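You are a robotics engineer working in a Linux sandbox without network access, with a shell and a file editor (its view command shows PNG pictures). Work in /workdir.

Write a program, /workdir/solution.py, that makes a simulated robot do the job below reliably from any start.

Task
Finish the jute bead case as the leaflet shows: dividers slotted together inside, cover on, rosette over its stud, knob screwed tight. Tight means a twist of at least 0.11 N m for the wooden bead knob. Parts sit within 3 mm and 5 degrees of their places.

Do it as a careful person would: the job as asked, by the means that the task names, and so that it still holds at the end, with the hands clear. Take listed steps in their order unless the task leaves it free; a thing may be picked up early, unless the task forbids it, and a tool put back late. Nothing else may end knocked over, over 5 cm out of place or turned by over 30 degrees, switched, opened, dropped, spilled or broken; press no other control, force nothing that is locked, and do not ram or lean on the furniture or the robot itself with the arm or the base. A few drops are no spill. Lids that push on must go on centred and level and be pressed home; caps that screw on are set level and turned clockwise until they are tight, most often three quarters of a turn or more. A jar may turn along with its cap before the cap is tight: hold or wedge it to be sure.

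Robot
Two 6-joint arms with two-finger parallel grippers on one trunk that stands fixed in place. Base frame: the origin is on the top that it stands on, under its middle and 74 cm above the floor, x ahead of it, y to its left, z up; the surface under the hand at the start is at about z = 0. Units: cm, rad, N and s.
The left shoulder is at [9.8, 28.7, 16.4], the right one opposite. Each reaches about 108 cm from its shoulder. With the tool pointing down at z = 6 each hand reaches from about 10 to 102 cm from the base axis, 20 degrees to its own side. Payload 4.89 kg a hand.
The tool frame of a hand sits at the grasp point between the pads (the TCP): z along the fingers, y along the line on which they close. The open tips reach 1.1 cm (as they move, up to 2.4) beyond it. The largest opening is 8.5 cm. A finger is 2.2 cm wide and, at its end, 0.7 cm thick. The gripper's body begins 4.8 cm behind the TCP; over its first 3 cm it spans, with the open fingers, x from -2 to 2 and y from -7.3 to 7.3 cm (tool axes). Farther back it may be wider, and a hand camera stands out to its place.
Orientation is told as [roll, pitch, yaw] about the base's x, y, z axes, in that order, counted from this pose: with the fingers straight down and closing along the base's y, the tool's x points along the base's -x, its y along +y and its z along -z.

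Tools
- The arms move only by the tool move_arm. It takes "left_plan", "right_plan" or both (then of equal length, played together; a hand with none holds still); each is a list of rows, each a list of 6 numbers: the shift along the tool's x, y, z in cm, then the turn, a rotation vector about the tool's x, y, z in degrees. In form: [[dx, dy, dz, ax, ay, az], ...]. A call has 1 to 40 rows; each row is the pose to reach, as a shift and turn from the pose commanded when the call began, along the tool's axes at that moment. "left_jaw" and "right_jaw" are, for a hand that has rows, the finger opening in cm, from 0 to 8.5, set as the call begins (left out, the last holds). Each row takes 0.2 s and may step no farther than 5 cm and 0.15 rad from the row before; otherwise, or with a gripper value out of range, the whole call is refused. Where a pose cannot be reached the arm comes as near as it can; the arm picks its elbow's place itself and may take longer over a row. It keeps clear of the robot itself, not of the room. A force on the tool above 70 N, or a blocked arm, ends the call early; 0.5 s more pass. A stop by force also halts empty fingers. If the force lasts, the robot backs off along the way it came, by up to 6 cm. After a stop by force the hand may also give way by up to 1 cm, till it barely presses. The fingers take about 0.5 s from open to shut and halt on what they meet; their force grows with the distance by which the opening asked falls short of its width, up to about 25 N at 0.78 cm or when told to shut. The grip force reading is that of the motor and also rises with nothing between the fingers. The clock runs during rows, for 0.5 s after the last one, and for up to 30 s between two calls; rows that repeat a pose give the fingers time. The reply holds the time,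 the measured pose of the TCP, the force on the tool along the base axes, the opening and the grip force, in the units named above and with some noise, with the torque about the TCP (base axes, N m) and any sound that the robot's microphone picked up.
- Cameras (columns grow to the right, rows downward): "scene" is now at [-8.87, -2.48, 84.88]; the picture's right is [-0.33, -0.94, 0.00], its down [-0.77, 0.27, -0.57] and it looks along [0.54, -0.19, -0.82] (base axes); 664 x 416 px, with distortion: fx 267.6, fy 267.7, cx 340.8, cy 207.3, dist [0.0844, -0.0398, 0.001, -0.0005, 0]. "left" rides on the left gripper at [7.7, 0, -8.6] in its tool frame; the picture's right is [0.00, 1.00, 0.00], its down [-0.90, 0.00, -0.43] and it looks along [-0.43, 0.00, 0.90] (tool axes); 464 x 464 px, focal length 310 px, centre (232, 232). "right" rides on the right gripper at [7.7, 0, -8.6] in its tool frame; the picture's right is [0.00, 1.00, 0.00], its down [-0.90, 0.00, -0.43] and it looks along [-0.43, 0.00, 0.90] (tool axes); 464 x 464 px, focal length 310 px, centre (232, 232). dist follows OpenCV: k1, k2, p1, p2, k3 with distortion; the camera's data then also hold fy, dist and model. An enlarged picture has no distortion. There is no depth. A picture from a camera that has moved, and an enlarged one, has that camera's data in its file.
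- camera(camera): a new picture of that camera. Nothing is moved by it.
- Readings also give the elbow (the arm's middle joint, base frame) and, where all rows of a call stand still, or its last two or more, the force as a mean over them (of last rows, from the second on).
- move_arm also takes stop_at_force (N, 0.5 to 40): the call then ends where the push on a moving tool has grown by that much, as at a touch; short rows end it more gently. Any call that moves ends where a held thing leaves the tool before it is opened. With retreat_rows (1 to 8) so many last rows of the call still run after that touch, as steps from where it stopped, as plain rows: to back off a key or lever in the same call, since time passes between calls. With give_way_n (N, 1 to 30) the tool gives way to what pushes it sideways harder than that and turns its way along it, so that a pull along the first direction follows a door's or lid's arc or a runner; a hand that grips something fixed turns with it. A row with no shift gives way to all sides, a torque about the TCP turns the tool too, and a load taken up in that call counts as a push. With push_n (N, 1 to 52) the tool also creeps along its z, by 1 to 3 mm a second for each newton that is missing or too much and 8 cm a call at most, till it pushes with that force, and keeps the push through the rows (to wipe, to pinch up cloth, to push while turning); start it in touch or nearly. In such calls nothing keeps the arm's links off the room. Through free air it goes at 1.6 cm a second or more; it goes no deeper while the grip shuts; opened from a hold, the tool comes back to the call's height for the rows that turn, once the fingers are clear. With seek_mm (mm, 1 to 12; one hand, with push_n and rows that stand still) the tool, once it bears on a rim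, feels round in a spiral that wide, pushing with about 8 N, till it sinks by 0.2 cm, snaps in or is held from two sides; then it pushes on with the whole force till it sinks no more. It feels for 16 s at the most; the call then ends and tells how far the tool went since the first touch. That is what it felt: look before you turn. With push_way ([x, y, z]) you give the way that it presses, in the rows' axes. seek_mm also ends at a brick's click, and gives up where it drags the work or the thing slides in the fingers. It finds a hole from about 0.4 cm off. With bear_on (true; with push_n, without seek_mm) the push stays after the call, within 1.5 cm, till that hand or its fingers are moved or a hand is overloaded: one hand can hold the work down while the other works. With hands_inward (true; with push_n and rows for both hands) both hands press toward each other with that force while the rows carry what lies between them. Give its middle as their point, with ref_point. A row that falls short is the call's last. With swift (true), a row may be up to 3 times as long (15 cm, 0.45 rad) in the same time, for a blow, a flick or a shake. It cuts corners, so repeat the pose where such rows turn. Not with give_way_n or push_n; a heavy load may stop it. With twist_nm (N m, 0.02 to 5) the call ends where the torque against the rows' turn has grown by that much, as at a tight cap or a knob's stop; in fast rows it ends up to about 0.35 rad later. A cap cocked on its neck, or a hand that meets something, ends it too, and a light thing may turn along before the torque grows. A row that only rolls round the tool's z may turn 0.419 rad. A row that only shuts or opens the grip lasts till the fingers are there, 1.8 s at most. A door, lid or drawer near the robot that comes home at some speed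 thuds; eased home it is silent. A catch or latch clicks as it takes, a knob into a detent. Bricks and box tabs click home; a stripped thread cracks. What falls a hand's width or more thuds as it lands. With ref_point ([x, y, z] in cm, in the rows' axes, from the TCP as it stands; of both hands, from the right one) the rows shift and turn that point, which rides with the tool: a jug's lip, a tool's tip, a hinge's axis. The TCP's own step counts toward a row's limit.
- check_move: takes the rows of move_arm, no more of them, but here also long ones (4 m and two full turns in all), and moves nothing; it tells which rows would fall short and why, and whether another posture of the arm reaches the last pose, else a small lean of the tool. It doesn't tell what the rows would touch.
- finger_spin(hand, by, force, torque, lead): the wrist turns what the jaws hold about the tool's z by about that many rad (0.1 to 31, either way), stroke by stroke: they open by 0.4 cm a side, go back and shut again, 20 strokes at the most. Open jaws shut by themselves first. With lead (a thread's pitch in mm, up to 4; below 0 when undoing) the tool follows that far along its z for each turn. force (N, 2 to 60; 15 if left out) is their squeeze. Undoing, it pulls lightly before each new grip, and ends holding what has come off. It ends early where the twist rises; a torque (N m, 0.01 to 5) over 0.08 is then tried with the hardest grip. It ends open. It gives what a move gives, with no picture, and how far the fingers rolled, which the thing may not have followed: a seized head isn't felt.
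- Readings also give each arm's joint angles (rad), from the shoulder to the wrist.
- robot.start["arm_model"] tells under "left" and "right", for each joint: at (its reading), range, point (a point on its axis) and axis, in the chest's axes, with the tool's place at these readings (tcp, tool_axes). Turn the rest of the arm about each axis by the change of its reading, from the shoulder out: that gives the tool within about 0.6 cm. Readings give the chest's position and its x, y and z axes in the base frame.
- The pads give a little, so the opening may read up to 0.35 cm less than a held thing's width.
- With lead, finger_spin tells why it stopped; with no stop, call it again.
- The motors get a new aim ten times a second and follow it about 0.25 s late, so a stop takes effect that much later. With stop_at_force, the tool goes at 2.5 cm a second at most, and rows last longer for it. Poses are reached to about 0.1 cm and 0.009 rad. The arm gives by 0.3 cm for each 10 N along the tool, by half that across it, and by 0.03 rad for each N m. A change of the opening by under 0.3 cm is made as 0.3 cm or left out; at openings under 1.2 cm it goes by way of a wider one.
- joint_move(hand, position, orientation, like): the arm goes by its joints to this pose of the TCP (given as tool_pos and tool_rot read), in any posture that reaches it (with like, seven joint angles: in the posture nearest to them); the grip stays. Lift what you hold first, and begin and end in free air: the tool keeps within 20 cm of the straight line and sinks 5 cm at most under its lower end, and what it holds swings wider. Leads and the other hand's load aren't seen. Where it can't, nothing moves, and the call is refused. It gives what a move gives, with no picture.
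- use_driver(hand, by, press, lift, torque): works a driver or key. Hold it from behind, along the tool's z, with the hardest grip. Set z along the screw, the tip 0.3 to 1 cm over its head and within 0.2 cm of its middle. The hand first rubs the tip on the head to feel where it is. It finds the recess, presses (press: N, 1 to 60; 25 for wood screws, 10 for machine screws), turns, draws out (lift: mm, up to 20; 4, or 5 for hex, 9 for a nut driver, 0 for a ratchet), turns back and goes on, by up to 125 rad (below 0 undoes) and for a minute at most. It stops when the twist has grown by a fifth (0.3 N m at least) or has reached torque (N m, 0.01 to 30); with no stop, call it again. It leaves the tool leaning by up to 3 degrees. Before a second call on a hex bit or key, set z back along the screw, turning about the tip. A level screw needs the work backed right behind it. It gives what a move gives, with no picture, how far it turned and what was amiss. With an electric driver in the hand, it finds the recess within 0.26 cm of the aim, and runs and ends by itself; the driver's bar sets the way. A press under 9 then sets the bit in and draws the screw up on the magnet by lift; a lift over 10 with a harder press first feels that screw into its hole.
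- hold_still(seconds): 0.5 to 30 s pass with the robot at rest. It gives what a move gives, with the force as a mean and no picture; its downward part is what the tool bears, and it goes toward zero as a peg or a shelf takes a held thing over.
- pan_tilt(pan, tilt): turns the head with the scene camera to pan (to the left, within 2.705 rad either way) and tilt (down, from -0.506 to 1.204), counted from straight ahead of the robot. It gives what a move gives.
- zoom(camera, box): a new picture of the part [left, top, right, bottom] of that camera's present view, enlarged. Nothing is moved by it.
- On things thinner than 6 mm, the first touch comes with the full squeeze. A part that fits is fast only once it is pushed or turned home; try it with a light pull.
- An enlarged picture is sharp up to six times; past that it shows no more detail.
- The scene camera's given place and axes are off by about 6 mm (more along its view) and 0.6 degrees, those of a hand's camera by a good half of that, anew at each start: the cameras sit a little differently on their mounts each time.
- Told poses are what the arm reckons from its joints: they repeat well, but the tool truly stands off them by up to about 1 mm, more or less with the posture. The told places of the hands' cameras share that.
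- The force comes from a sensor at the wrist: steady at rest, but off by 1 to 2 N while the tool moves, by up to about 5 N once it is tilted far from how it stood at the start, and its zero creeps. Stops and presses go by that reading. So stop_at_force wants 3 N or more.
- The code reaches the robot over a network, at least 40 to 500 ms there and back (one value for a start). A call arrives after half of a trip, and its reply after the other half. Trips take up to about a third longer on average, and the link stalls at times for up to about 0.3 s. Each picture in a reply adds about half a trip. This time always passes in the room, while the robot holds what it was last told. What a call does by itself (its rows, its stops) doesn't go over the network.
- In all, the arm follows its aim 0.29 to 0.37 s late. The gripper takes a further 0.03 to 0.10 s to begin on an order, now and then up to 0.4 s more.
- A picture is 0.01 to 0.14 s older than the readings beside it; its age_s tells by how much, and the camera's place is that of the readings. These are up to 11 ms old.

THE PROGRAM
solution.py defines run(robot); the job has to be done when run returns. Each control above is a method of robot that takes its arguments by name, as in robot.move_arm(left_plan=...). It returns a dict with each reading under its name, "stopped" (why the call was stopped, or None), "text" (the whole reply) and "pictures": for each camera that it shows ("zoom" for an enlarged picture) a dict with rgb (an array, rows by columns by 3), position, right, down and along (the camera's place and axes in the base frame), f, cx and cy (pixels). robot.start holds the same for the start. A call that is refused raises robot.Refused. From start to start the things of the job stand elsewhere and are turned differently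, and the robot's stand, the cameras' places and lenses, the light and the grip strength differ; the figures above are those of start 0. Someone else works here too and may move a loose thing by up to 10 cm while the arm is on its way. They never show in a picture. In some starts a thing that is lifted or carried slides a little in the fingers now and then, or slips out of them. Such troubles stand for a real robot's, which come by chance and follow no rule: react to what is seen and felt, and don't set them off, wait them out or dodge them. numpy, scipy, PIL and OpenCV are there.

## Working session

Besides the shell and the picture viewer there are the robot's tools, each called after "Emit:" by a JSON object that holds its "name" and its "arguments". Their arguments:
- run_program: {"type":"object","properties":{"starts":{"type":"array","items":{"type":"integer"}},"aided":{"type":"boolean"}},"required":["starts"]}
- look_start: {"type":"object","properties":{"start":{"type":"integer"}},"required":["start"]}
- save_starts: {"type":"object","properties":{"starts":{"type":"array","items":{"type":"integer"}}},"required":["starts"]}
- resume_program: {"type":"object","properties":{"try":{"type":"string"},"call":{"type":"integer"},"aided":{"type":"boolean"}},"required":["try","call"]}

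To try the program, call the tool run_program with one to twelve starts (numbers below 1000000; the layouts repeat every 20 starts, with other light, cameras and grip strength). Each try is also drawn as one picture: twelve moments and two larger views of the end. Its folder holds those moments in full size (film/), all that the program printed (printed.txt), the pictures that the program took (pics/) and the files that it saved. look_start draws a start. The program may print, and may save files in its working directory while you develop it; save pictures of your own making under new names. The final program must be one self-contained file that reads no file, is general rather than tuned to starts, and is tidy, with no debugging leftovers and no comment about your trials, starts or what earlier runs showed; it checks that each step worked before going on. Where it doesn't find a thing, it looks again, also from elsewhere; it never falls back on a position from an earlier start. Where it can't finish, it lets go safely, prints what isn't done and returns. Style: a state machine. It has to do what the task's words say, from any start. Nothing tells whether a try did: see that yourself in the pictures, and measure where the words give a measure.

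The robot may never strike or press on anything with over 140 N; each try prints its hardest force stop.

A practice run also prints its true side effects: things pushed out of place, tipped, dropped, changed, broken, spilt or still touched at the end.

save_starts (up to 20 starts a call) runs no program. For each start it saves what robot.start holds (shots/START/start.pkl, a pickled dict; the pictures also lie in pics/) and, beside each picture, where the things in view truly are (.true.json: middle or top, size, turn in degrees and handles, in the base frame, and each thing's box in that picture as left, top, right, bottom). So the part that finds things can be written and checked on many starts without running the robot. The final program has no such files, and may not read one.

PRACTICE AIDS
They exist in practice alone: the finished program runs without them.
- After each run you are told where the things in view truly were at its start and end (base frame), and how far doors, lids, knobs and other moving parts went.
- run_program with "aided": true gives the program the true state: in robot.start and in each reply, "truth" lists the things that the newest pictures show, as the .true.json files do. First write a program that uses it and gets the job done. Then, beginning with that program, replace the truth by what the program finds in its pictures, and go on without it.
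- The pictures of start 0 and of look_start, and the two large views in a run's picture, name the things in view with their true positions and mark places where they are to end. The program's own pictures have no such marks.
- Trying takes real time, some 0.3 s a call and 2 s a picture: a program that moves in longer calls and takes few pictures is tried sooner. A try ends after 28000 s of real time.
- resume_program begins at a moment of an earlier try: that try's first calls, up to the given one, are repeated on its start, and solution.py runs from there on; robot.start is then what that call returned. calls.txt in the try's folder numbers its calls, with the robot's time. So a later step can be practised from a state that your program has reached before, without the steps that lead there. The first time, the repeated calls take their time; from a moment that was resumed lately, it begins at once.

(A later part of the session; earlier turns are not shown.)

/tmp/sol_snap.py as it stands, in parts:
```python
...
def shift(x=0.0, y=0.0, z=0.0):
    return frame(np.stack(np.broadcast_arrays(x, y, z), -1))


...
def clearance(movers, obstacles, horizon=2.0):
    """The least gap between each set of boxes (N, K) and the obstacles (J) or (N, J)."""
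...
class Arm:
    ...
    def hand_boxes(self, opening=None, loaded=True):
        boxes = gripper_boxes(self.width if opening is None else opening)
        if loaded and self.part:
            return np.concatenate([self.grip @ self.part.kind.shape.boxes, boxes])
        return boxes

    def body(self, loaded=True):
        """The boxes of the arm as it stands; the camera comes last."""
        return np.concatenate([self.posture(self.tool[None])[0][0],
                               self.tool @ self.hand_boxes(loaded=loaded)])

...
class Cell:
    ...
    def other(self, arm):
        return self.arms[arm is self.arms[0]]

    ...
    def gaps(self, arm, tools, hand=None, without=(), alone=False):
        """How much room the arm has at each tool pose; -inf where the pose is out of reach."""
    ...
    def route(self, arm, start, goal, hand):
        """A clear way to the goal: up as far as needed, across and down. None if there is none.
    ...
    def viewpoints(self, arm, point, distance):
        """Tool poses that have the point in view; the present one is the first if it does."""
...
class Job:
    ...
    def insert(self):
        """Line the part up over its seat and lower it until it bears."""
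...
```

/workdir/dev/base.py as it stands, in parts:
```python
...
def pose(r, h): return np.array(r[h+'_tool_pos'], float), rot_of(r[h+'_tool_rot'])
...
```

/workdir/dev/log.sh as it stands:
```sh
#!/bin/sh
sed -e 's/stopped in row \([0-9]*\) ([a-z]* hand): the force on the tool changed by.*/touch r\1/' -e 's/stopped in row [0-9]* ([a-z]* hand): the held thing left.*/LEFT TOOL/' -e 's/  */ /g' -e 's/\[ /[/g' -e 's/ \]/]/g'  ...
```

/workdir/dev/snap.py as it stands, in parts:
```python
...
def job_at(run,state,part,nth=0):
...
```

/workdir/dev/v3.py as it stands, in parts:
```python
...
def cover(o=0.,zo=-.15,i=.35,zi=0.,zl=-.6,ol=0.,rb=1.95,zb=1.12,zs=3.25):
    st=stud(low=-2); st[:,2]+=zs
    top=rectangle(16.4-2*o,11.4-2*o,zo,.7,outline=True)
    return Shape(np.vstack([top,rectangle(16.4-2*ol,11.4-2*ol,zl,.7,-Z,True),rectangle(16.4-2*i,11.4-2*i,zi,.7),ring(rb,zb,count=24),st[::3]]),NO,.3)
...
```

```bash
cd /workdir && cat dev/src/10_geometry.py dev/src/20_vision.py; cat dev/wrap.py dev/snap.py /tmp/t.py
```

```text
"""Finish the jute bead case: dividers, cover, rosette and knob, in the leaflet's order.

Parts are found by fitting edge models to the hand cameras' pictures. A state machine takes
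each part through find, grasp, carry, align, insert and check, and goes back to an earlier
state whenever a picture or a reading shows that a step has not worked.

Lengths are in cm. A pose is a 4 x 4 matrix; a box is the matrix that maps the cube
[-1, 1]^3 onto it. Most functions take stacks of them.
"""
import itertools
from collections import Counter
from contextlib import suppress
from dataclasses import dataclass, replace

import cv2
import numpy as np
from numpy.linalg import inv, norm
from scipy.ndimage import map_coordinates
from scipy.optimize import least_squares
from scipy.spatial.transform import Rotation

X, Y, Z = np.eye(3)
CUBE = np.array(list(itertools.product((-1.0, 1.0), repeat=3)))


# ------------------------------------------------------------------------------- geometry

def unit(v):
    return v / np.maximum(norm(v, axis=-1, keepdims=True), 1e-9)


def frame(position=(0, 0, 0), axes=np.eye(3)):
    position, axes = np.asarray(position, float), np.asarray(axes, float)
    pose = np.zeros(np.broadcast_shapes(position.shape[:-1], axes.shape[:-2]) + (4, 4))
    pose[..., :3, :3], pose[..., :3, 3], pose[..., 3, 3] = axes, position, 1
    return pose


def shift(x=0.0, y=0.0, z=0.0):
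    return frame(np.stack(np.broadcast_arrays(x, y, z), -1))


def rotation(vector):
    matrices = Rotation.from_rotvec(np.reshape(vector, (-1, 3))).as_matrix()
    return matrices.reshape(np.shape(vector)[:-1] + (3, 3))


def turn(axis, degrees):
    return frame(axes=rotation(np.multiply.outer(np.radians(degrees), axis)))


def from_step(step):
    """The pose that a shift and a rotation vector lead to."""
    return frame(step[..., :3], rotation(step[..., 3:]))


def to_step(pose):
    vector = Rotation.from_matrix(pose[..., :3, :3].reshape(-1, 3, 3)).as_rotvec()
    return np.concatenate([pose[..., :3, 3], vector.reshape(pose.shape[:-2] + (3,))], -1)


def swing(a, b):
    """The rotation vector that turns direction a into direction b the short way."""
    axis = np.cross(a, b)
    angle = np.arctan2(norm(axis, axis=-1), np.sum(a * b, -1))
    return unit(axis + 1e-8 * X) * angle[..., None]


def spun_level(pose):
    """The pose turned about its own z until its y lies level."""
    return pose @ turn(Z, np.degrees(np.arctan2(pose[2, 1], pose[2, 0])))


def degrees_between(a, b):
    return np.degrees(np.arccos(np.clip(np.sum(unit(a) * unit(b), -1), -1, 1)))


def carry(pose, points):
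    return points @ np.swapaxes(pose[..., :3, :3], -1, -2) + pose[..., None, :3, 3]


def combos(*ranges):
    return np.array(list(itertools.product(*ranges)), float).T


def box(x, y, z):
    limits = np.sort(np.array([x, y, z], float))
    return frame(limits.mean(1), np.diag(np.diff(limits)[:, 0] / 2))


def beam(a, b, radius):
    """A box round the link from a to b."""
    along = unit(b - a)
    side = unit(np.cross(along, Z + 1e-3 * X))
    half = norm(b - a, axis=-1, keepdims=True) / 2 + radius
    axes = np.stack([along * half, side * radius, np.cross(along, side) * radius], -1)
    return frame((a + b) / 2, axes)


def clearance(movers, obstacles, horizon=2.0):
    """The least gap between each set of boxes (N, K) and the obstacles (J) or (N, J)."""
    def bounds(boxes):
        return boxes[..., :3, 3], np.abs(boxes[..., :3, :3]).sum(-1)

    obstacles = np.broadcast_to(obstacles, (len(movers),) + obstacles.shape[-3:])
    (mid_a, half_a), (mid_b, half_b) = bounds(movers[:, :, None]), bounds(obstacles[:, None])
    n, k, j = np.nonzero((np.abs(mid_a - mid_b) < half_a + half_b + horizon).all(-1))
    a, b = np.swapaxes(movers[n, k, :3, :3], 1, 2), np.swapaxes(obstacles[n, j, :3, :3], 1, 2)
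    crossed = np.cross(a[:, :, None], b[:, None]).reshape(-1, 9, 3)
    axes = unit(np.concatenate([a, b, crossed], 1))
    apart = np.abs(axes @ (movers[n, k, :3, 3:] - obstacles[n, j, :3, 3:]))[..., 0]
    reach = np.abs(axes @ np.swapaxes(np.concatenate([a, b], 1), 1, 2)).sum(-1)
    gaps = np.where(norm(axes, axis=-1) > 0.5, apart - reach, -np.inf).max(1, initial=-np.inf)
    least = np.full(len(movers), horizon, float)
    np.minimum.at(least, n, gaps)
    return least


def ray_depth(origin, rays, solid):
    """How many ray lengths from the origin each ray meets the box; inf where it misses."""
    back = inv(solid)
    start, rays = origin @ back[:3, :3].T + back[:3, 3], rays @ back[:3, :3].T
    rays = np.where(np.abs(rays) < 1e-9, 1e-9, rays)
    middle, half = -start / rays, 1 / np.abs(rays)
    near, far = (middle - half).max(-1), (middle + half).min(-1)
    return np.where((near < far) & (near > 0), near, np.inf)


# --------------------------------------------------------------------------------- vision

@dataclass(eq=False)
class Shape:
    """What can be seen of a thing, and the room that it takes.

    A row of edges holds a point, the edge's direction, the normals of the two faces that
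    meet there, 1 where the edge shows only as part of the outline, and how the colour inside
    that outline differs from the one outside, if that is known.
    """
    edges: np.ndarray
    boxes: np.ndarray
    shading: float = 1.0  # how much a change of brightness counts beside a change of colour
    roughness: float = 0.04  # how closely a found edge has to lie to one of these
    clarity: float = 0.6  # the share of the edges that a good picture shows
    sides: tuple = ()  # the long straight edges, as (a frame with x along it, its length)
    colour: tuple = ()  # its least and greatest hue in degrees, and its least saturation
    skin: np.ndarray = None  # points that have this colour, in rows like those of the edges

    def thinned(self, count):
        return replace(self, edges=self.edges[::max(1, len(self.edges) // count)])

    def landmarks(self, pose):
        """A few points spread evenly over the shape."""
        points = self.edges[:, :3]
        picked = [points[norm(points, axis=1).argmax()]]
        while len(picked) < 12:
            picked.append(points[norm(points[:, None] - picked, axis=-1).min(1).argmax()])
        return carry(pose, np.array(picked))

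    @property
    def radius(self):
        return norm(self.edges[:, :3], axis=1).max()

    def showing(self, eyes):
        """Which edges face each of these eyes, given in the shape's own frame."""
        points, first, second = self.edges[:, :3], self.edges[:, 6:9], self.edges[:, 9:12]
        a = eyes @ first.T > np.sum(points * first, 1)
        b = eyes @ second.T > np.sum(points * second, 1)
        return np.where(self.edges[:, 12] > 0, a ^ b, a | b)


def edge_rows(points, direction, first, second, outline=False):
    columns = np.broadcast_arrays(points, direction, first, second)
    return np.hstack([*columns, np.tile([outline, 0, 0, 0], (len(points), 1))])


def tinted(rows, bright=0, red=0, yellow=0):
    return np.hstack([rows[:, :13], np.tile([bright, red, yellow], (len(rows), 1))])


def line(a, b, first, second, spacing=0.5, outline=False):
    a, b = np.asarray(a, float), np.asarray(b, float)
    count = max(2, round(norm(b - a) / spacing))
    points = a + np.outer((np.arange(count) + 0.5) / count, b - a)
    return edge_rows(points, unit(b - a), first, second, outline)


def rectangle(length, width, z, corner, first=(0, 1), second=(0, 1), outline=False):
    """Four sides without their corners; the faces' normals are given as (outward, upward)."""
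    rows = []
    for out, far, across in zip((X, -X, Y, -Y), (length, length, width, width),
                                (width, width, length, length)):
        middle, span = out * far / 2 + Z * z, np.cross(Z, out) * (across / 2 - corner)
        rows.append(line(middle - span, middle + span, out * first[0] + Z * first[1],
                         out * second[0] + Z * second[1], 0.7, outline))
    return np.vstack(rows)


def piping(length, width, z, radius):
    """The outlines of a round cord that runs along a rectangle."""
    before, out, after = (turn(Z, np.arange(-45, 226, 30) + d)[:, :2, 0] for d in (-15, 0, 15))
    return np.vstack([rectangle(length + 2 * x, width + 2 * x, z + up, 0.6, a, b, True)
                      for (x, up), a, b in zip(radius * out, before, after)])


def ring(radius, z, first=(0, 1), second=(0, 1), outline=False, count=32):
    """A circle round the z axis, with the faces' normals given as for a rectangle."""
    out = turn(Z, np.arange(count) * 360 / count)[:, :3, 0]
    return edge_rows(out * radius + Z * z, np.cross(Z, out), out * first[0] + Z * first[1],
                     out * second[0] + Z * second[1], outline)


def lathe(profile, spacing=0.2, count=32):
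    """The outline of a turned body, whose profile runs from the bottom to the top."""
    profile = np.array(profile, float)
    normals = unit(np.diff(profile, axis=0)[:, ::-1] * (1, -1))
    rows = [ring(*corner, before, after, True, count)
            for corner, before, after in zip(profile[1:], normals, normals[1:]) if corner[0]]
    for low, high, normal in zip(profile, profile[1:], normals):
        if abs(normal[1]) < 0.95:
            for angle in np.arange(count) * 360 / count:
                before, out, after = turn(Z, angle + np.arange(-1, 2) * 180 / count)[:, :3, 0]
                rows.append(line(out * low[0] + Z * low[1], out * high[0] + Z * high[1],
                                 before * normal[0] + Z * normal[1],
                                 after * normal[0] + Z * normal[1], spacing, True))
    return np.vstack(rows)


class EdgeMap:
    """A picture's edges, with the nearest one for every pixel and direction."""
    BINS = 12

    def __init__(self, colours, shading):
        image = cv2.GaussianBlur(colours * np.float32([shading, 1, 1]), (0, 0), 1.0)
        gx, gy = cv2.Sobel(image, -1, 1, 0) / 8, cv2.Sobel(image, -1, 0, 1) / 8
        xx, xy, yy = (gx * gx).sum(2), (gx * gy).sum(2), (gy * gy).sum(2)
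        angle = np.arctan2(2 * xy, xx - yy) / 2
        strength = np.sqrt((xx + yy + np.hypot(xx - yy, 2 * xy)) / 2)
        floor = np.clip(2.5 * np.percentile(strength, 25), 0.006, 0.03)
        dx, dy = (np.int16(np.minimum(strength / floor, 100) * 100 * f(angle))
                  for f in (np.cos, np.sin))
        v, u = np.nonzero(cv2.Canny(dx, dy, 100, 220, L2gradient=True))
        self.angle = angle[v, u]
        across = np.stack([np.cos(self.angle), np.sin(self.angle)], 1)
        pixels = np.stack([u, v], 1)
        a, b, c = (sample(strength, pixels + k * across) for k in (-1, 0, 1))
        peak = np.clip((a - c) / np.minimum(2 * (a - 2 * b + c), -1e-9), -0.7, 0.7)
        self.points = np.vstack([pixels + across * peak[:, None], [1e4, 1e4]])
        self.weight = np.append(b / (b + 1.5 * floor), 0)
        slopes = np.stack([gx[v, u], gy[v, u]], -1) / np.float32([shading, 1, 1])[:, None]
        self.slopes = np.concatenate([slopes, np.zeros((1, 3, 2))])
        self.nearest = np.empty((self.BINS,) + angle.shape, np.int32)
        self.clutter = np.empty((self.BINS,) + angle.shape, np.float32)
        self.pixels, self.bins = (v, u), []
        for k in range(self.BINS):
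            chosen = np.flatnonzero(np.abs(np.cos(self.angle - k * np.pi / self.BINS)) > 0.955)
            empty = np.ones(angle.shape, np.uint8)
            empty[v[chosen], u[chosen]] = 0
            _, labels = cv2.distanceTransformWithLabels(empty, cv2.DIST_L2, 5,
                                                        labelType=cv2.DIST_LABEL_PIXEL)
            self.nearest[k] = np.append(-1, chosen)[labels]
            self.clutter[k] = cv2.blur(np.float32(1 - empty), (21, 21))
            self.bins.append(chosen)

    def segments(self, shortest=20):
        """The ends of the straight runs of edges."""
        found = [np.zeros((0, 2, 2))]
        for k, chosen in enumerate(self.bins):
            where = tuple(index[chosen] for index in self.pixels)
            mask = np.zeros(self.nearest.shape[1:], np.uint8)
            mask[where] = 1
            labels = cv2.connectedComponents(cv2.dilate(mask, np.ones((2, 2), np.uint8)))[1][where]
            for label in np.flatnonzero(np.bincount(labels) >= shortest):
                points = self.points[chosen[labels == label]]
                middle = points.mean(0)
                along, across = np.linalg.eigh(np.cov(points.T))[1].T[::-1]
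                reach = (points - middle) @ along
                bearing = np.arctan2(across[1], across[0]) - k * np.pi / self.BINS
                if np.std((points - middle) @ across) < 2 and abs(np.cos(bearing)) > 0.985:
                    found.append([middle + np.outer([reach.min(), reach.max()], along)])
        return np.concatenate(found)


def sample(image, pixels):
    """The image's values at these fractional pixels."""
    return map_coordinates(image, pixels.T[::-1], order=1, mode="nearest")


class Shot:
    """A picture with its camera's pose."""

    def __init__(self, picture, mount=np.eye(4), cast=0.0, screens=np.zeros((0, 4, 4))):
        axes = np.stack([picture[name] for name in ("right", "down", "along")], 1)
        self.told = frame(picture["position"], Rotation.from_matrix(axes).as_matrix())
        self.camera = self.told @ mount
        self.f, self.centre = picture["f"], np.array([picture["cx"], picture["cy"]]) - 0.5
        self.rgb = np.asarray(picture["rgb"])
        self.size = np.array(self.rgb.shape[1::-1])
        red, green, blue = np.log(self.rgb.astype(np.float32) + 24).transpose(2, 0, 1)
        self.colours = np.dstack([(red + green + blue) / 3, 2 * (red - green),
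                                  (red + green) / 2 - blue]) - np.float32(cast)
        self.screens, self.maps = screens, {}
        self.squeeze = np.eye(4)  # how a hand deforms the part that is looked for
        self.depth = np.full(self.size[::-1] // 2 + 1, np.inf)

    @property
    def eye(self):
        return self.camera[:3, 3]

    def edge_map(self, shading):
        if shading not in self.maps:
            self.maps[shading] = EdgeMap(self.colours, shading)
        return self.maps[shading]

    def unlike(self, colour):
        """Which pixels are plainly not of this colour."""
        if colour not in self.maps:
            _, red, yellow = cv2.GaussianBlur(self.colours, (0, 0), 1.5).transpose(2, 0, 1)
            hue, (low, high, least) = np.degrees(np.arctan2(yellow, red)), colour
            alike = (low < hue) & (hue < high) & (np.hypot(red, yellow) > least)
            self.maps[colour] = ~alike & (30 < self.rgb.max(2)) & (self.rgb.max(2) < 235)
        return self.maps[colour]

    def stains(self, shape, poses):
        """For each pose: how many points of the skin show in a wrong colour, and how many show."""
        poses = self.squeeze @ poses
        points = carry(poses, shape.skin[:, :3])
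        normals = shape.skin[:, 6:9] @ np.swapaxes(poses[:, :3, :3], 1, 2)
        showing = (np.sum(unit(self.eye - points) * normals, -1) > 0.3) & self.sees(points)
< truncated lines 329-369 >
... in cm, how well it is matched, and how well it would be by chance.
        """
        poses = self.squeeze @ poses
        n, s = np.nonzero(shape.showing((inv(poses) @ self.camera[:, 3])[:, :3]))
        axes = poses[n, :3, :3]
        points = np.einsum("kij,kj->ki", axes, shape.edges[s, :3]) + poses[n, :3, 3]
        seen = self.sees(points)
        n, points, axes, rows = n[seen], points[seen], axes[seen], shape.edges[s[seen]]
        direction = unit(np.einsum("kij,kj->ki", axes, rows[:, 3:6]))
        across = np.cross(unit(points - self.eye), direction)
        length = norm(across, axis=1)
        across = unit(across)
        pixels, depth = self.project(points)
        normal = unit(across @ self.camera[:3, :2])
        edges = self.edge_map(shape.shading)
        k = np.rint(np.arctan2(normal[:, 1], normal[:, 0]) / np.pi * edges.BINS).astype(int)
        where = (k % edges.BINS, *np.rint(pixels.T[::-1]).astype(int))
        nearest = edges.nearest[where]
        offset = edges.points[nearest] - pixels
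        gap = np.sum(offset * normal, 1)
        slack = np.maximum(blur * self.f / depth, 0.8)
        miss = gap ** 2 + np.maximum(np.sum(offset ** 2, 1) - gap ** 2 - 1, 0) / 4
        quality = edges.weight[nearest] / (1 + miss / slack ** 2 / 2) ** 2
        if rows[:, 13:].any():
            outward = np.where(rows[:, 12:13] > 0, rows[:, 6:9] + rows[:, 9:12],
                               np.cross(rows[:, 3:6], rows[:, 6:9]))
            outward = np.einsum("kij,kj,ki->k", axes, outward, across)
            change = np.einsum("kc,kcd,kd->k", rows[:, 13:], edges.slopes[nearest], normal)
            quality[outward * change > 0] = 0
        chance = 0.7 * (1 - np.exp(-2 * slack * edges.clutter[where]))
        return (n, carry(inv(self.squeeze), points), across @ self.squeeze[:3, :3],
                gap * depth / self.f, quality * length, chance * length, length)


@dataclass
class Fit:
    pose: np.ndarray
    score: float
    found: np.ndarray  # edge points, in each shot
    expected: np.ndarray
    stained: float  # the share of the skin that has a wrong colour
    information: np.ndarray
    clarity: float

    @property
    def support(self):
        """The share of the edges that are found; about 1 where the pose is the true one."""
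        return self.found.sum() / max(self.expected.sum(), 15) / self.clarity

    @property
    def seen(self):
        """Enough of the edges are found, and neither a shot nor the colour speaks against it."""
        return (self.support > 0.62 and self.stained < 0.4
                and np.all(self.found + 3 > 0.45 * self.clarity * self.expected))


def evidence(shape, shots, poses, blur):
    """For each shot and pose: the score, the edges found and expected, and the stains."""
    totals = np.zeros((5, len(shots), len(poses)))
    for (i, shot), start in itertools.product(enumerate(shots), range(0, len(poses), 1000)):
        some = np.s_[start:start + 1000]
        n, *_, quality, chance, length = shot.match(shape, poses[some], blur)
        for total, value in zip(totals, (quality - chance / 2 - 0.15 * length, quality, length)):
            total[i] += np.bincount(n + start, value, len(poses))
        if shape.colour:
            totals[3:, i, some] = shot.stains(shape, poses[some])
    totals[0] -= 0.7 * totals[3]
    return totals


def scores(shape, shots, poses, blur):
    return evidence(shape, shots, poses, blur)[0].sum(0)


def leeway(shifts, degrees, axes=np.eye(3)):
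    """How far a pose may lie from a guess, along and about these axes of the base frame."""
    spread = np.concatenate([np.broadcast_to(shifts, 3), np.radians(np.broadcast_to(degrees, 3))])
    return np.kron(np.eye(2), axes) * spread


def nudged(poses, steps):
    """The poses shifted, and turned about their own origins, along the base frame's axes."""
    return frame(poses[..., :3, 3] + steps[..., :3], rotation(steps[..., 3:]) @ poses[..., :3, :3])


def difference(poses, others):
    """The steps that nudge the poses onto the others."""
    return to_step(frame(others[..., :3, 3] - poses[..., :3, 3],
                         others[..., :3, :3] @ np.swapaxes(poses[..., :3, :3], -1, -2)))


def settle(shape, shots, poses, anchors, play, blur):
    """One Gauss-Newton step for each pose, tied to its anchor by the leeway."""
    stiffness = np.zeros((len(poses), 6, 6))
    pull = np.zeros((len(poses), 6))
    for shot in shots:
        n, points, across, gap, quality, _, _ = shot.match(shape, poses, blur)
        rows = np.hstack([across, np.cross(points - poses[n, :3, 3], across)])
        weighted = rows * (quality / (2 * blur + 0.05) ** 2)[:, None]
        limits = np.searchsorted(n, range(len(poses) + 1))
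        for i, (low, high) in enumerate(zip(limits, limits[1:])):
            stiffness[i] += weighted[low:high].T @ rows[low:high]
            pull[i] += weighted[low:high].T @ gap[low:high]
    prior = inv(play @ play.T)
    pull += difference(poses, anchors) @ prior
    return nudged(poses, np.linalg.solve(stiffness + prior, pull[..., None])[..., 0]), stiffness


def best_fits(shape, shots, seeds, play, blur, keep=40, anchor=None):
    """Fit the shape from the most promising seeds; the best fit comes first."""
    if not len(seeds):
        return []
    poses = seeds[np.argsort(-scores(shape, shots, seeds, blur))[:keep]]
    anchors = poses if anchor is None else anchor
    for blur in np.repeat(np.geomspace(blur, shape.roughness, 4), 3):
        poses, stiffness = settle(shape, shots, poses, anchors, play, blur)
    score, found, expected, stains, skin = evidence(shape, shots, poses, shape.roughness)
    fits = map(Fit, poses, score.sum(0), found.T, expected.T, stains.sum(0) / (skin.sum(0) + 4),
               stiffness, itertools.repeat(shape.clarity))
    return sorted(fits, key=lambda fit: -fit.score)


def scatter(poses, play, count):
    """Poses strewn about the given ones, most of them close by."""
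    steps = np.random.default_rng(0).normal(size=(count, 6)) * np.linspace(0, 1.2, count)[:, None]
    return nudged(np.reshape(poses, (-1, 1, 4, 4)), steps @ play.T).reshape(-1, 4, 4)


def fit_near(shape, shots, guess, play, tries=600):
    """The best fit within about the leeway of the guess."""
    blur = np.clip(0.2 * norm(play[:3], 2), 0.07, 0.25)
    best = best_fits(shape, shots, scatter(guess, play, tries), play, blur, 24, guess)[0]
    for trust in (0.003, 0.02):
        doubt = np.linalg.cholesky(inv(trust * best.information + inv(play @ play.T)))
        again = best_fits(shape, shots, scatter(best.pose, doubt, tries // 2), play, 0.07, 16, guess)
        best = max(best, again[0], key=lambda fit: fit.score)
    return best


# ===================== DEV WRAPPER =====================
import pickle as _pk, sys as _sys, time as _time, traceback as _tb, contextlib as _cl
np.set_printoptions(precision=2,suppress=True,linewidth=220)
class _Rec:
    def __init__(s,robot): s._r=robot; s.start=robot.start; s.Refused=robot.Refused; s.calls=[]; s.last=robot.start; s.truth=robot.start.get('truth'); s.t=0
    def __getattr__(s,name):
        def call(**kw):
            hook=globals().get('_before')
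            if hook: hook(s,name,kw)
            try: r=getattr(s._r,name)(**kw)
            except s.Refused as e:
                s.calls.append((name,kw,str(e))); print('   REFUSED',name,e); raise
            s.calls.append((name,kw,{k:({c:{a:b for a,b in p.items() if a!='rgb'} for c,p in v.items()} if k=='pictures' else v) for k,v in r.items()}))
            s.truth=r.get('truth',s.truth); s.t=r.get('t',s.t)
            if name not in('camera','zoom','check_move'):
                ex=[l for l in r['text'].split('\n') if not l.startswith(('t:','left_','right_','chest','head','left joints','right joints'))]
                h=kw.get('hand') or ('left' if 'left_plan' in kw else 'right')
                if ex or r['stopped']: print(f'   #{len(s.calls)}',name,h,r[h+'_tool_pos'],'F',r[h+'_wrist_force'],'w',r[h+'_gripper_width'],r['stopped'] or '',' | '.join(ex)[:160].replace('the force on the tool changed by as much as was asked; commanded pose now lies on the row\'s line','touch'))
            elif name=='check_move' and 'every row' not in r['text']: print(f'   #{len(s.calls)} check',r['text'][:110].replace('\n',' '))
            return r
        return call
_REC=None; _FITS=[]; _SNAP=[]
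def _snap(j,nm):
    c=j.cell; ix=lambda p:None if p is None else c.parts.index(p); g=lambda x:x and dict(vars(x))
    return _pk.dumps(dict(n=len(_REC.calls),state=nm,board=c.board,leaflet=c.leaflet,parts=[(p.pose,p.near,p.done) for p in c.parts],part=ix(j.part),arm=j.arm and c.arms.index(j.arm),grasp=g(j.grasp),goal=j.goal,
      arms=[dict(mount=a.mount,cast=a.cast,aim=a.aim,jaw=a.jaw,tool=a.tool,width=a.width,part=ix(a.part),grip=a.grip,grasp=g(a.grasp),least_width=a.least_width) for a in c.arms]))
def _restore(j,s):
    c=j.cell; P=lambda i:None if i is None else c.parts[i]; G=lambda d:d and Grasp(**{k:d.get(k,0) for k in Grasp.__dataclass_fields__})
    c.board,c.leaflet=s['board'],s['leaflet']
    for p,v in zip(c.parts,s['parts']): p.pose,p.near,p.done=v
    for a,d in zip(c.arms,s['arms']): vars(a).update(d); a.part=P(d['part']); a.grasp=G(d['grasp'])
    j.part,j.arm,j.grasp,j.goal=P(s['part']),None if s['arm'] is None else c.arms[s['arm']],G(s['grasp']),s['goal']
    return getattr(j,s['state'])
def _name(shape):
    for n,s in (('long',LONG.shape),('short',SHORT.shape),('cover',COVER),('rosette',ROSETTE),('knob',KNOB),('jute',CASE),('leaflet',LEAFLET),('stud',STUD)):
        if shape is s or (shape.boxes is s.boxes and len(s.boxes)): return n
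    return '?'
def _err(n,pose):
    c=pose[:3,3]+pose[:3,2]*{'cover':1.6,'stud':1.6,'jute':3.5,'leaflet':13.3}.get(n,0)+pose[:3,0]*{'leaflet':9.5}.get(n,0)
    T=[t for t in (_REC.truth or []) if {'stud':'cover','jute':'jute bead case'}.get(n,n) in t['name']]
    s=f'{c} tilt {degrees_between(pose[:3,2],Z):.1f} yaw {np.degrees(np.arctan2(pose[1,0],pose[0,0])):.1f}'
    if T:
        t=min(T,key=lambda t:norm(c-t['centre'])); s+=f"  ERR {c-t['centre']} true tilt {t['tilt']} yaw {t['yaw']:.0f}"
    return s
def _note(tag,shape,shots,f):
    n=_name(shape)
    print(f'   #{len(_REC.calls)} f{len(_FITS)} {tag} {n} x{len(shots)}',f'sup {f.support:.2f} st {f.stained:.2f} {np.round(f.found).astype(int)}/{np.round(f.expected).astype(int)}{"" if f.seen else " UNSEEN"} sc {f.score:.0f} {_err(n,f.pose)}' if f else None)
    hook=globals().get('_onfit')
    if hook: hook(len(_FITS),tag,shape,shots,f)
    _FITS.append(None)
def _patch():
    g=globals()
    fn=g['fit_near']
    def fit_near(shape,shots,*a,**k):
        f=fn(shape,shots,*a,**k); who=_sys._getframe(1).f_code.co_name
        if who=='<genexpr>': who=_sys._getframe(2).f_code.co_name
        if who not in('calibrate','<listcomp>','register'): _note(who,shape,shots,f)
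        return f
    g['fit_near']=fit_near
    bl=g['best_level']
    def best_level(shape,shots,*a,**k):
        f=bl(shape,shots,*a,**k); _note('level',shape,shots,f[0]); return f
    g['best_level']=best_level
    cal=g['calibrate']
    def calibrate(shots,board):
        m,b=cal(shots,board); s=to_step(m); print('   mount',len(shots),s[:3],np.degrees(s[3:]),'board',_err('jute',b)); return m,b
    g['calibrate']=calibrate
    cc=g['colour_cast']
    def colour_cast(*a):
        c=cc(*a); print('   cast',c); return c
    g['colour_cast']=colour_cast
    sp=Job.spot
    def spot(self,part,shots,*a,**k):
        f=sp(self,part,shots,*a,**k); _note('spot '+str([int(g.score) for g in f]),part.kind.shape,shots,f[0] if f else None); return f
    Job.spot=spot
    for nm,f in list(vars(Job).items()):
        if callable(f) and nm in _STATES:
            def mk(f,nm):
                def w(self):
                    print(f'[{nm}] {self.part.kind.name if self.part else ""} #{len(_REC.calls)} t={_REC.t} cpu={_time.process_time()-_T0:.0f}')
                    _SNAP.append(_snap(self,nm))
                    hook=globals().get('_onstate')
                    return (hook and hook(self,nm)) or f(self)
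                return w
            setattr(Job,nm,mk(f,nm))
_STATES='survey calibrate take_stock find search reach close note_drop carry_over align insert release check screw finish give_up hand_over press tighten review unscrew make_way set_down'.split()
_run=run
def run(robot):
    global _REC,_T0
    _T0=_time.process_time(); _REC=_Rec(robot); _patch()
    if '_RESUME' in globals():
        st,snap=_pk.loads(_RESUME)
        for p in st['pictures'].values(): p['rgb']=np.zeros((464,464,3),np.uint8)
        _REC.start=st; first=Job.survey
        def survey(self): Job.survey=first; return _restore(self,snap)
        Job.survey=survey
    with open('log.txt','w',buffering=1) as f, _cl.redirect_stdout(f):
        try: _run(_REC)
        except Exception: _tb.print_exc(file=f)
    st={k:({c:{a:b for a,b in p.items() if a!='rgb'} for c,p in v.items()} if k=='pictures' else v) for k,v in _REC.start.items()}
    _pk.dump(_SNAP,open('snap.pkl','wb'))
    _pk.dump((st,_REC.calls),open('calls.pkl','wb'))
    L=open('log.txt').read().split('\n')
    print('setbacks',sum(l.startswith('Setback') for l in L),'|',[l for l in L if l][-1][:150])
"""job_at(RUN,STATE,PART,nth): a Job restored from a snapshot, with a robot that always arrives"""
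import sys,pickle,numpy as np
sys.path.insert(0,'/workdir/dev')
import lib
class Stop(BaseException): pass
def job_at(run,state,part,nth=0):
    open('/tmp/sol_snap.py','w').write(lib.source()+open('/workdir/dev/wrap.py').read()); sys.path.insert(0,'/tmp'); sys.dont_write_bytecode=True
    import sol_snap as m
    st,calls=pickle.load(open(run+'/calls.pkl','rb'))
    for p in st['pictures'].values(): p['rgb']=np.zeros((464,464,3),np.uint8)
    class R:
        start=st
        class Refused(Exception): pass
        def check_move(s,**k): return dict(text='every row is in reach')
        def __getattr__(s,n): raise Stop(n)
    j=m.Job(R()); s=[x for x in map(pickle.loads,pickle.load(open(run+'/snap.pkl','rb'))) if x['state']==state and x['part']==part][nth]
    m._restore(j,s)
    def follow(a,poses,jaw=None,**o):
        a.tool=a.aim=poses[-1]
        if jaw is not None: a.width=a.jaw=jaw
        print('   move',a.side,len(poses),'->',a.tool[:3,3],'lean %.0f'%m.lean_of(a.tool)); return True
    m.Arm.follow=follow
    return m,j
import sys; sys.path.insert(0,'dev')
import snap,numpy as np
m,j=snap.job_at('runs/024_start15','align',6)
c=j.cell; a=j.holder; o=c.other(a); print(a.side,a.tool,o.tool)
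g=c.gaps
def gaps(arm,tools,*x,**k):
    r=g(arm,tools,*x,**k)
    if len(tools)>200: print(len(tools),(r>1.5).sum(),(r>0).sum(),np.isfinite(r).sum())
    return r
c.gaps=gaps
t=c.travel
def travel(arm,goals,*x,**k):
    r=t(arm,goals,*x,**k); print('travel',len(goals),r); return r
c.travel=travel
try: j.measure()
except BaseException as e: print(repr(e))
```

```bash
cd /workdir && python3 /tmp/t.py 2>&1 | tail -30; W=170 dev/log.sh runs/024_start15 | grep -n -A25 "carry_over\] rosette" | head -60
```

```text
right [[-0.45 -0.87 -0.21 29.32]
 [-0.79  0.5  -0.35  8.45]
 [ 0.41  0.   -0.91 14.  ]
 [ 0.    0.    0.    1.  ]] [[-1.    0.    0.   36.05]
 [ 0.    1.   -0.   35.76]
 [-0.    0.   -1.   33.  ]
 [ 0.    0.    0.    1.  ]]
travel 1 None
travel 1 None
travel 1 None
travel 1 None
travel 1 None
Setback("the other hand can't get a view of the rosette")
```

```bash
cd /workdir && cat dev/log.sh; W=170 dev/log.sh runs/024_start15 | grep -n "rosette" | head -40
```

```text
#!/bin/sh
sed -e 's/stopped in row \([0-9]*\) ([a-z]* hand): the force on the tool changed by.*/touch r\1/' -e 's/stopped in row [0-9]* ([a-z]* hand): the held thing left.*/LEFT TOOL/' -e 's/  */ /g' -e 's/\[ /[/g' -e 's/ \]/]/g' -e 's/ true tilt/ T/' -e 's/ cpu=[0-9]*//' -e 's/move_arm //' "$1/log.txt" | grep -v 'measure jute' | awk '/^\[/{printf "%s%s ", (p?"":""), $1; p=1; next}{print; p=0}' | cut -c1-${W:-190}
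10: #42 f5 spot [62, 36, 30, 22] rosette x2 sup 1.01 st 0.00 [45 49]/[97 82] sc 63 [24.09 -35.98 0.44] tilt 2.6 yaw 0.3 ERR [0.09 -0.08 -0.06] T 0 yaw 114
180:[find]  #458 f90 spot [57, 34, 33, 10, 9, 5] rosette x2 sup 1.09 st 0.00 [56 54]/[99 94] sc 58 [24.06 -35.94 0.65] tilt 2.4 yaw -0.2 ERR [0.06 -0.04 0.15] T 0 yaw 114
181:[reach] [close]  #461 f91 close rosette x1 sup 1.19 st 0.00 [62]/[100] sc 32 [24.09 -35.92 0.65] tilt 2.4 yaw 133.5 ERR [0.09 -0.02 0.15] T 0 yaw 114
182:[carry_over] [align] Setback: the other hand can't get a view of the rosette
196:[find]  #480 f98 spot [69, 37, 37, 11, 10, 5] rosette x2 sup 1.21 st 0.00 [65 55]/[99 93] sc 69 [44.05 -24.07 0.59] tilt 0.5 yaw 64.5 ERR [0.05 0.03 0.09] T 0 yaw 43
233:[give_up] [finish] Not done: long divider, long divider, short divider, short divider, short divider, cover, rosette, knob.
```

```bash
cd /workdir && cat > /tmp/t2.py <<'E'
import sys; sys.path.insert(0,'dev')
import snap,numpy as np
m,j=snap.job_at('runs/024_start15','align',6)
c=j.cell; a=j.holder; o=c.other(a)
print('holder body'); print(a.body()[:4,:3,3])
pt=c.cover.pose[:3,3]+[0,0,4]
for dist in (22,26,30,34):
    tools=c.viewpoints(o,pt,dist)
    g=c.gaps(o,tools); ga=c.gaps(o,tools,alone=True)
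    lee=np.concatenate(m.shift(z=[-6,3])[:,None]@a.body())
    cl=m.clearance(tools[:,None]@o.hand_boxes(),lee,4)
    ok=(g>1.5)&(cl>3)
    print(dist,len(tools),'able',np.isfinite(g).sum(),'alone',(ga>1.5).sum(),'gaps',(g>1.5).sum(),'lee',ok.sum())
    n=0
    for t in tools[ok][::5]:
        n+=c.route(o,o.aim,t,o.hand_boxes()) is not None
    print('routes',n,len(tools[ok][::5]))
print('start gap',c.gaps(o,o.aim[None]))
E
python3 /tmp/t2.py
```

```text
holder body
[[  0.67 -26.28  35.55]
 [ 27.75 -12.49  47.42]
 [ 33.79   5.81  40.15]
 [ 31.53  13.31  38.12]]
22 1008 able 920 alone 743 gaps 6 lee 1
routes 0 1
26 1008 able 909 alone 719 gaps 13 lee 8
routes 0 2
30 1008 able 897 alone 691 gaps 23 lee 15
routes 0 3
34 1008 able 889 alone 676 gaps 47 lee 23
routes 0 5
start gap [2.]
```

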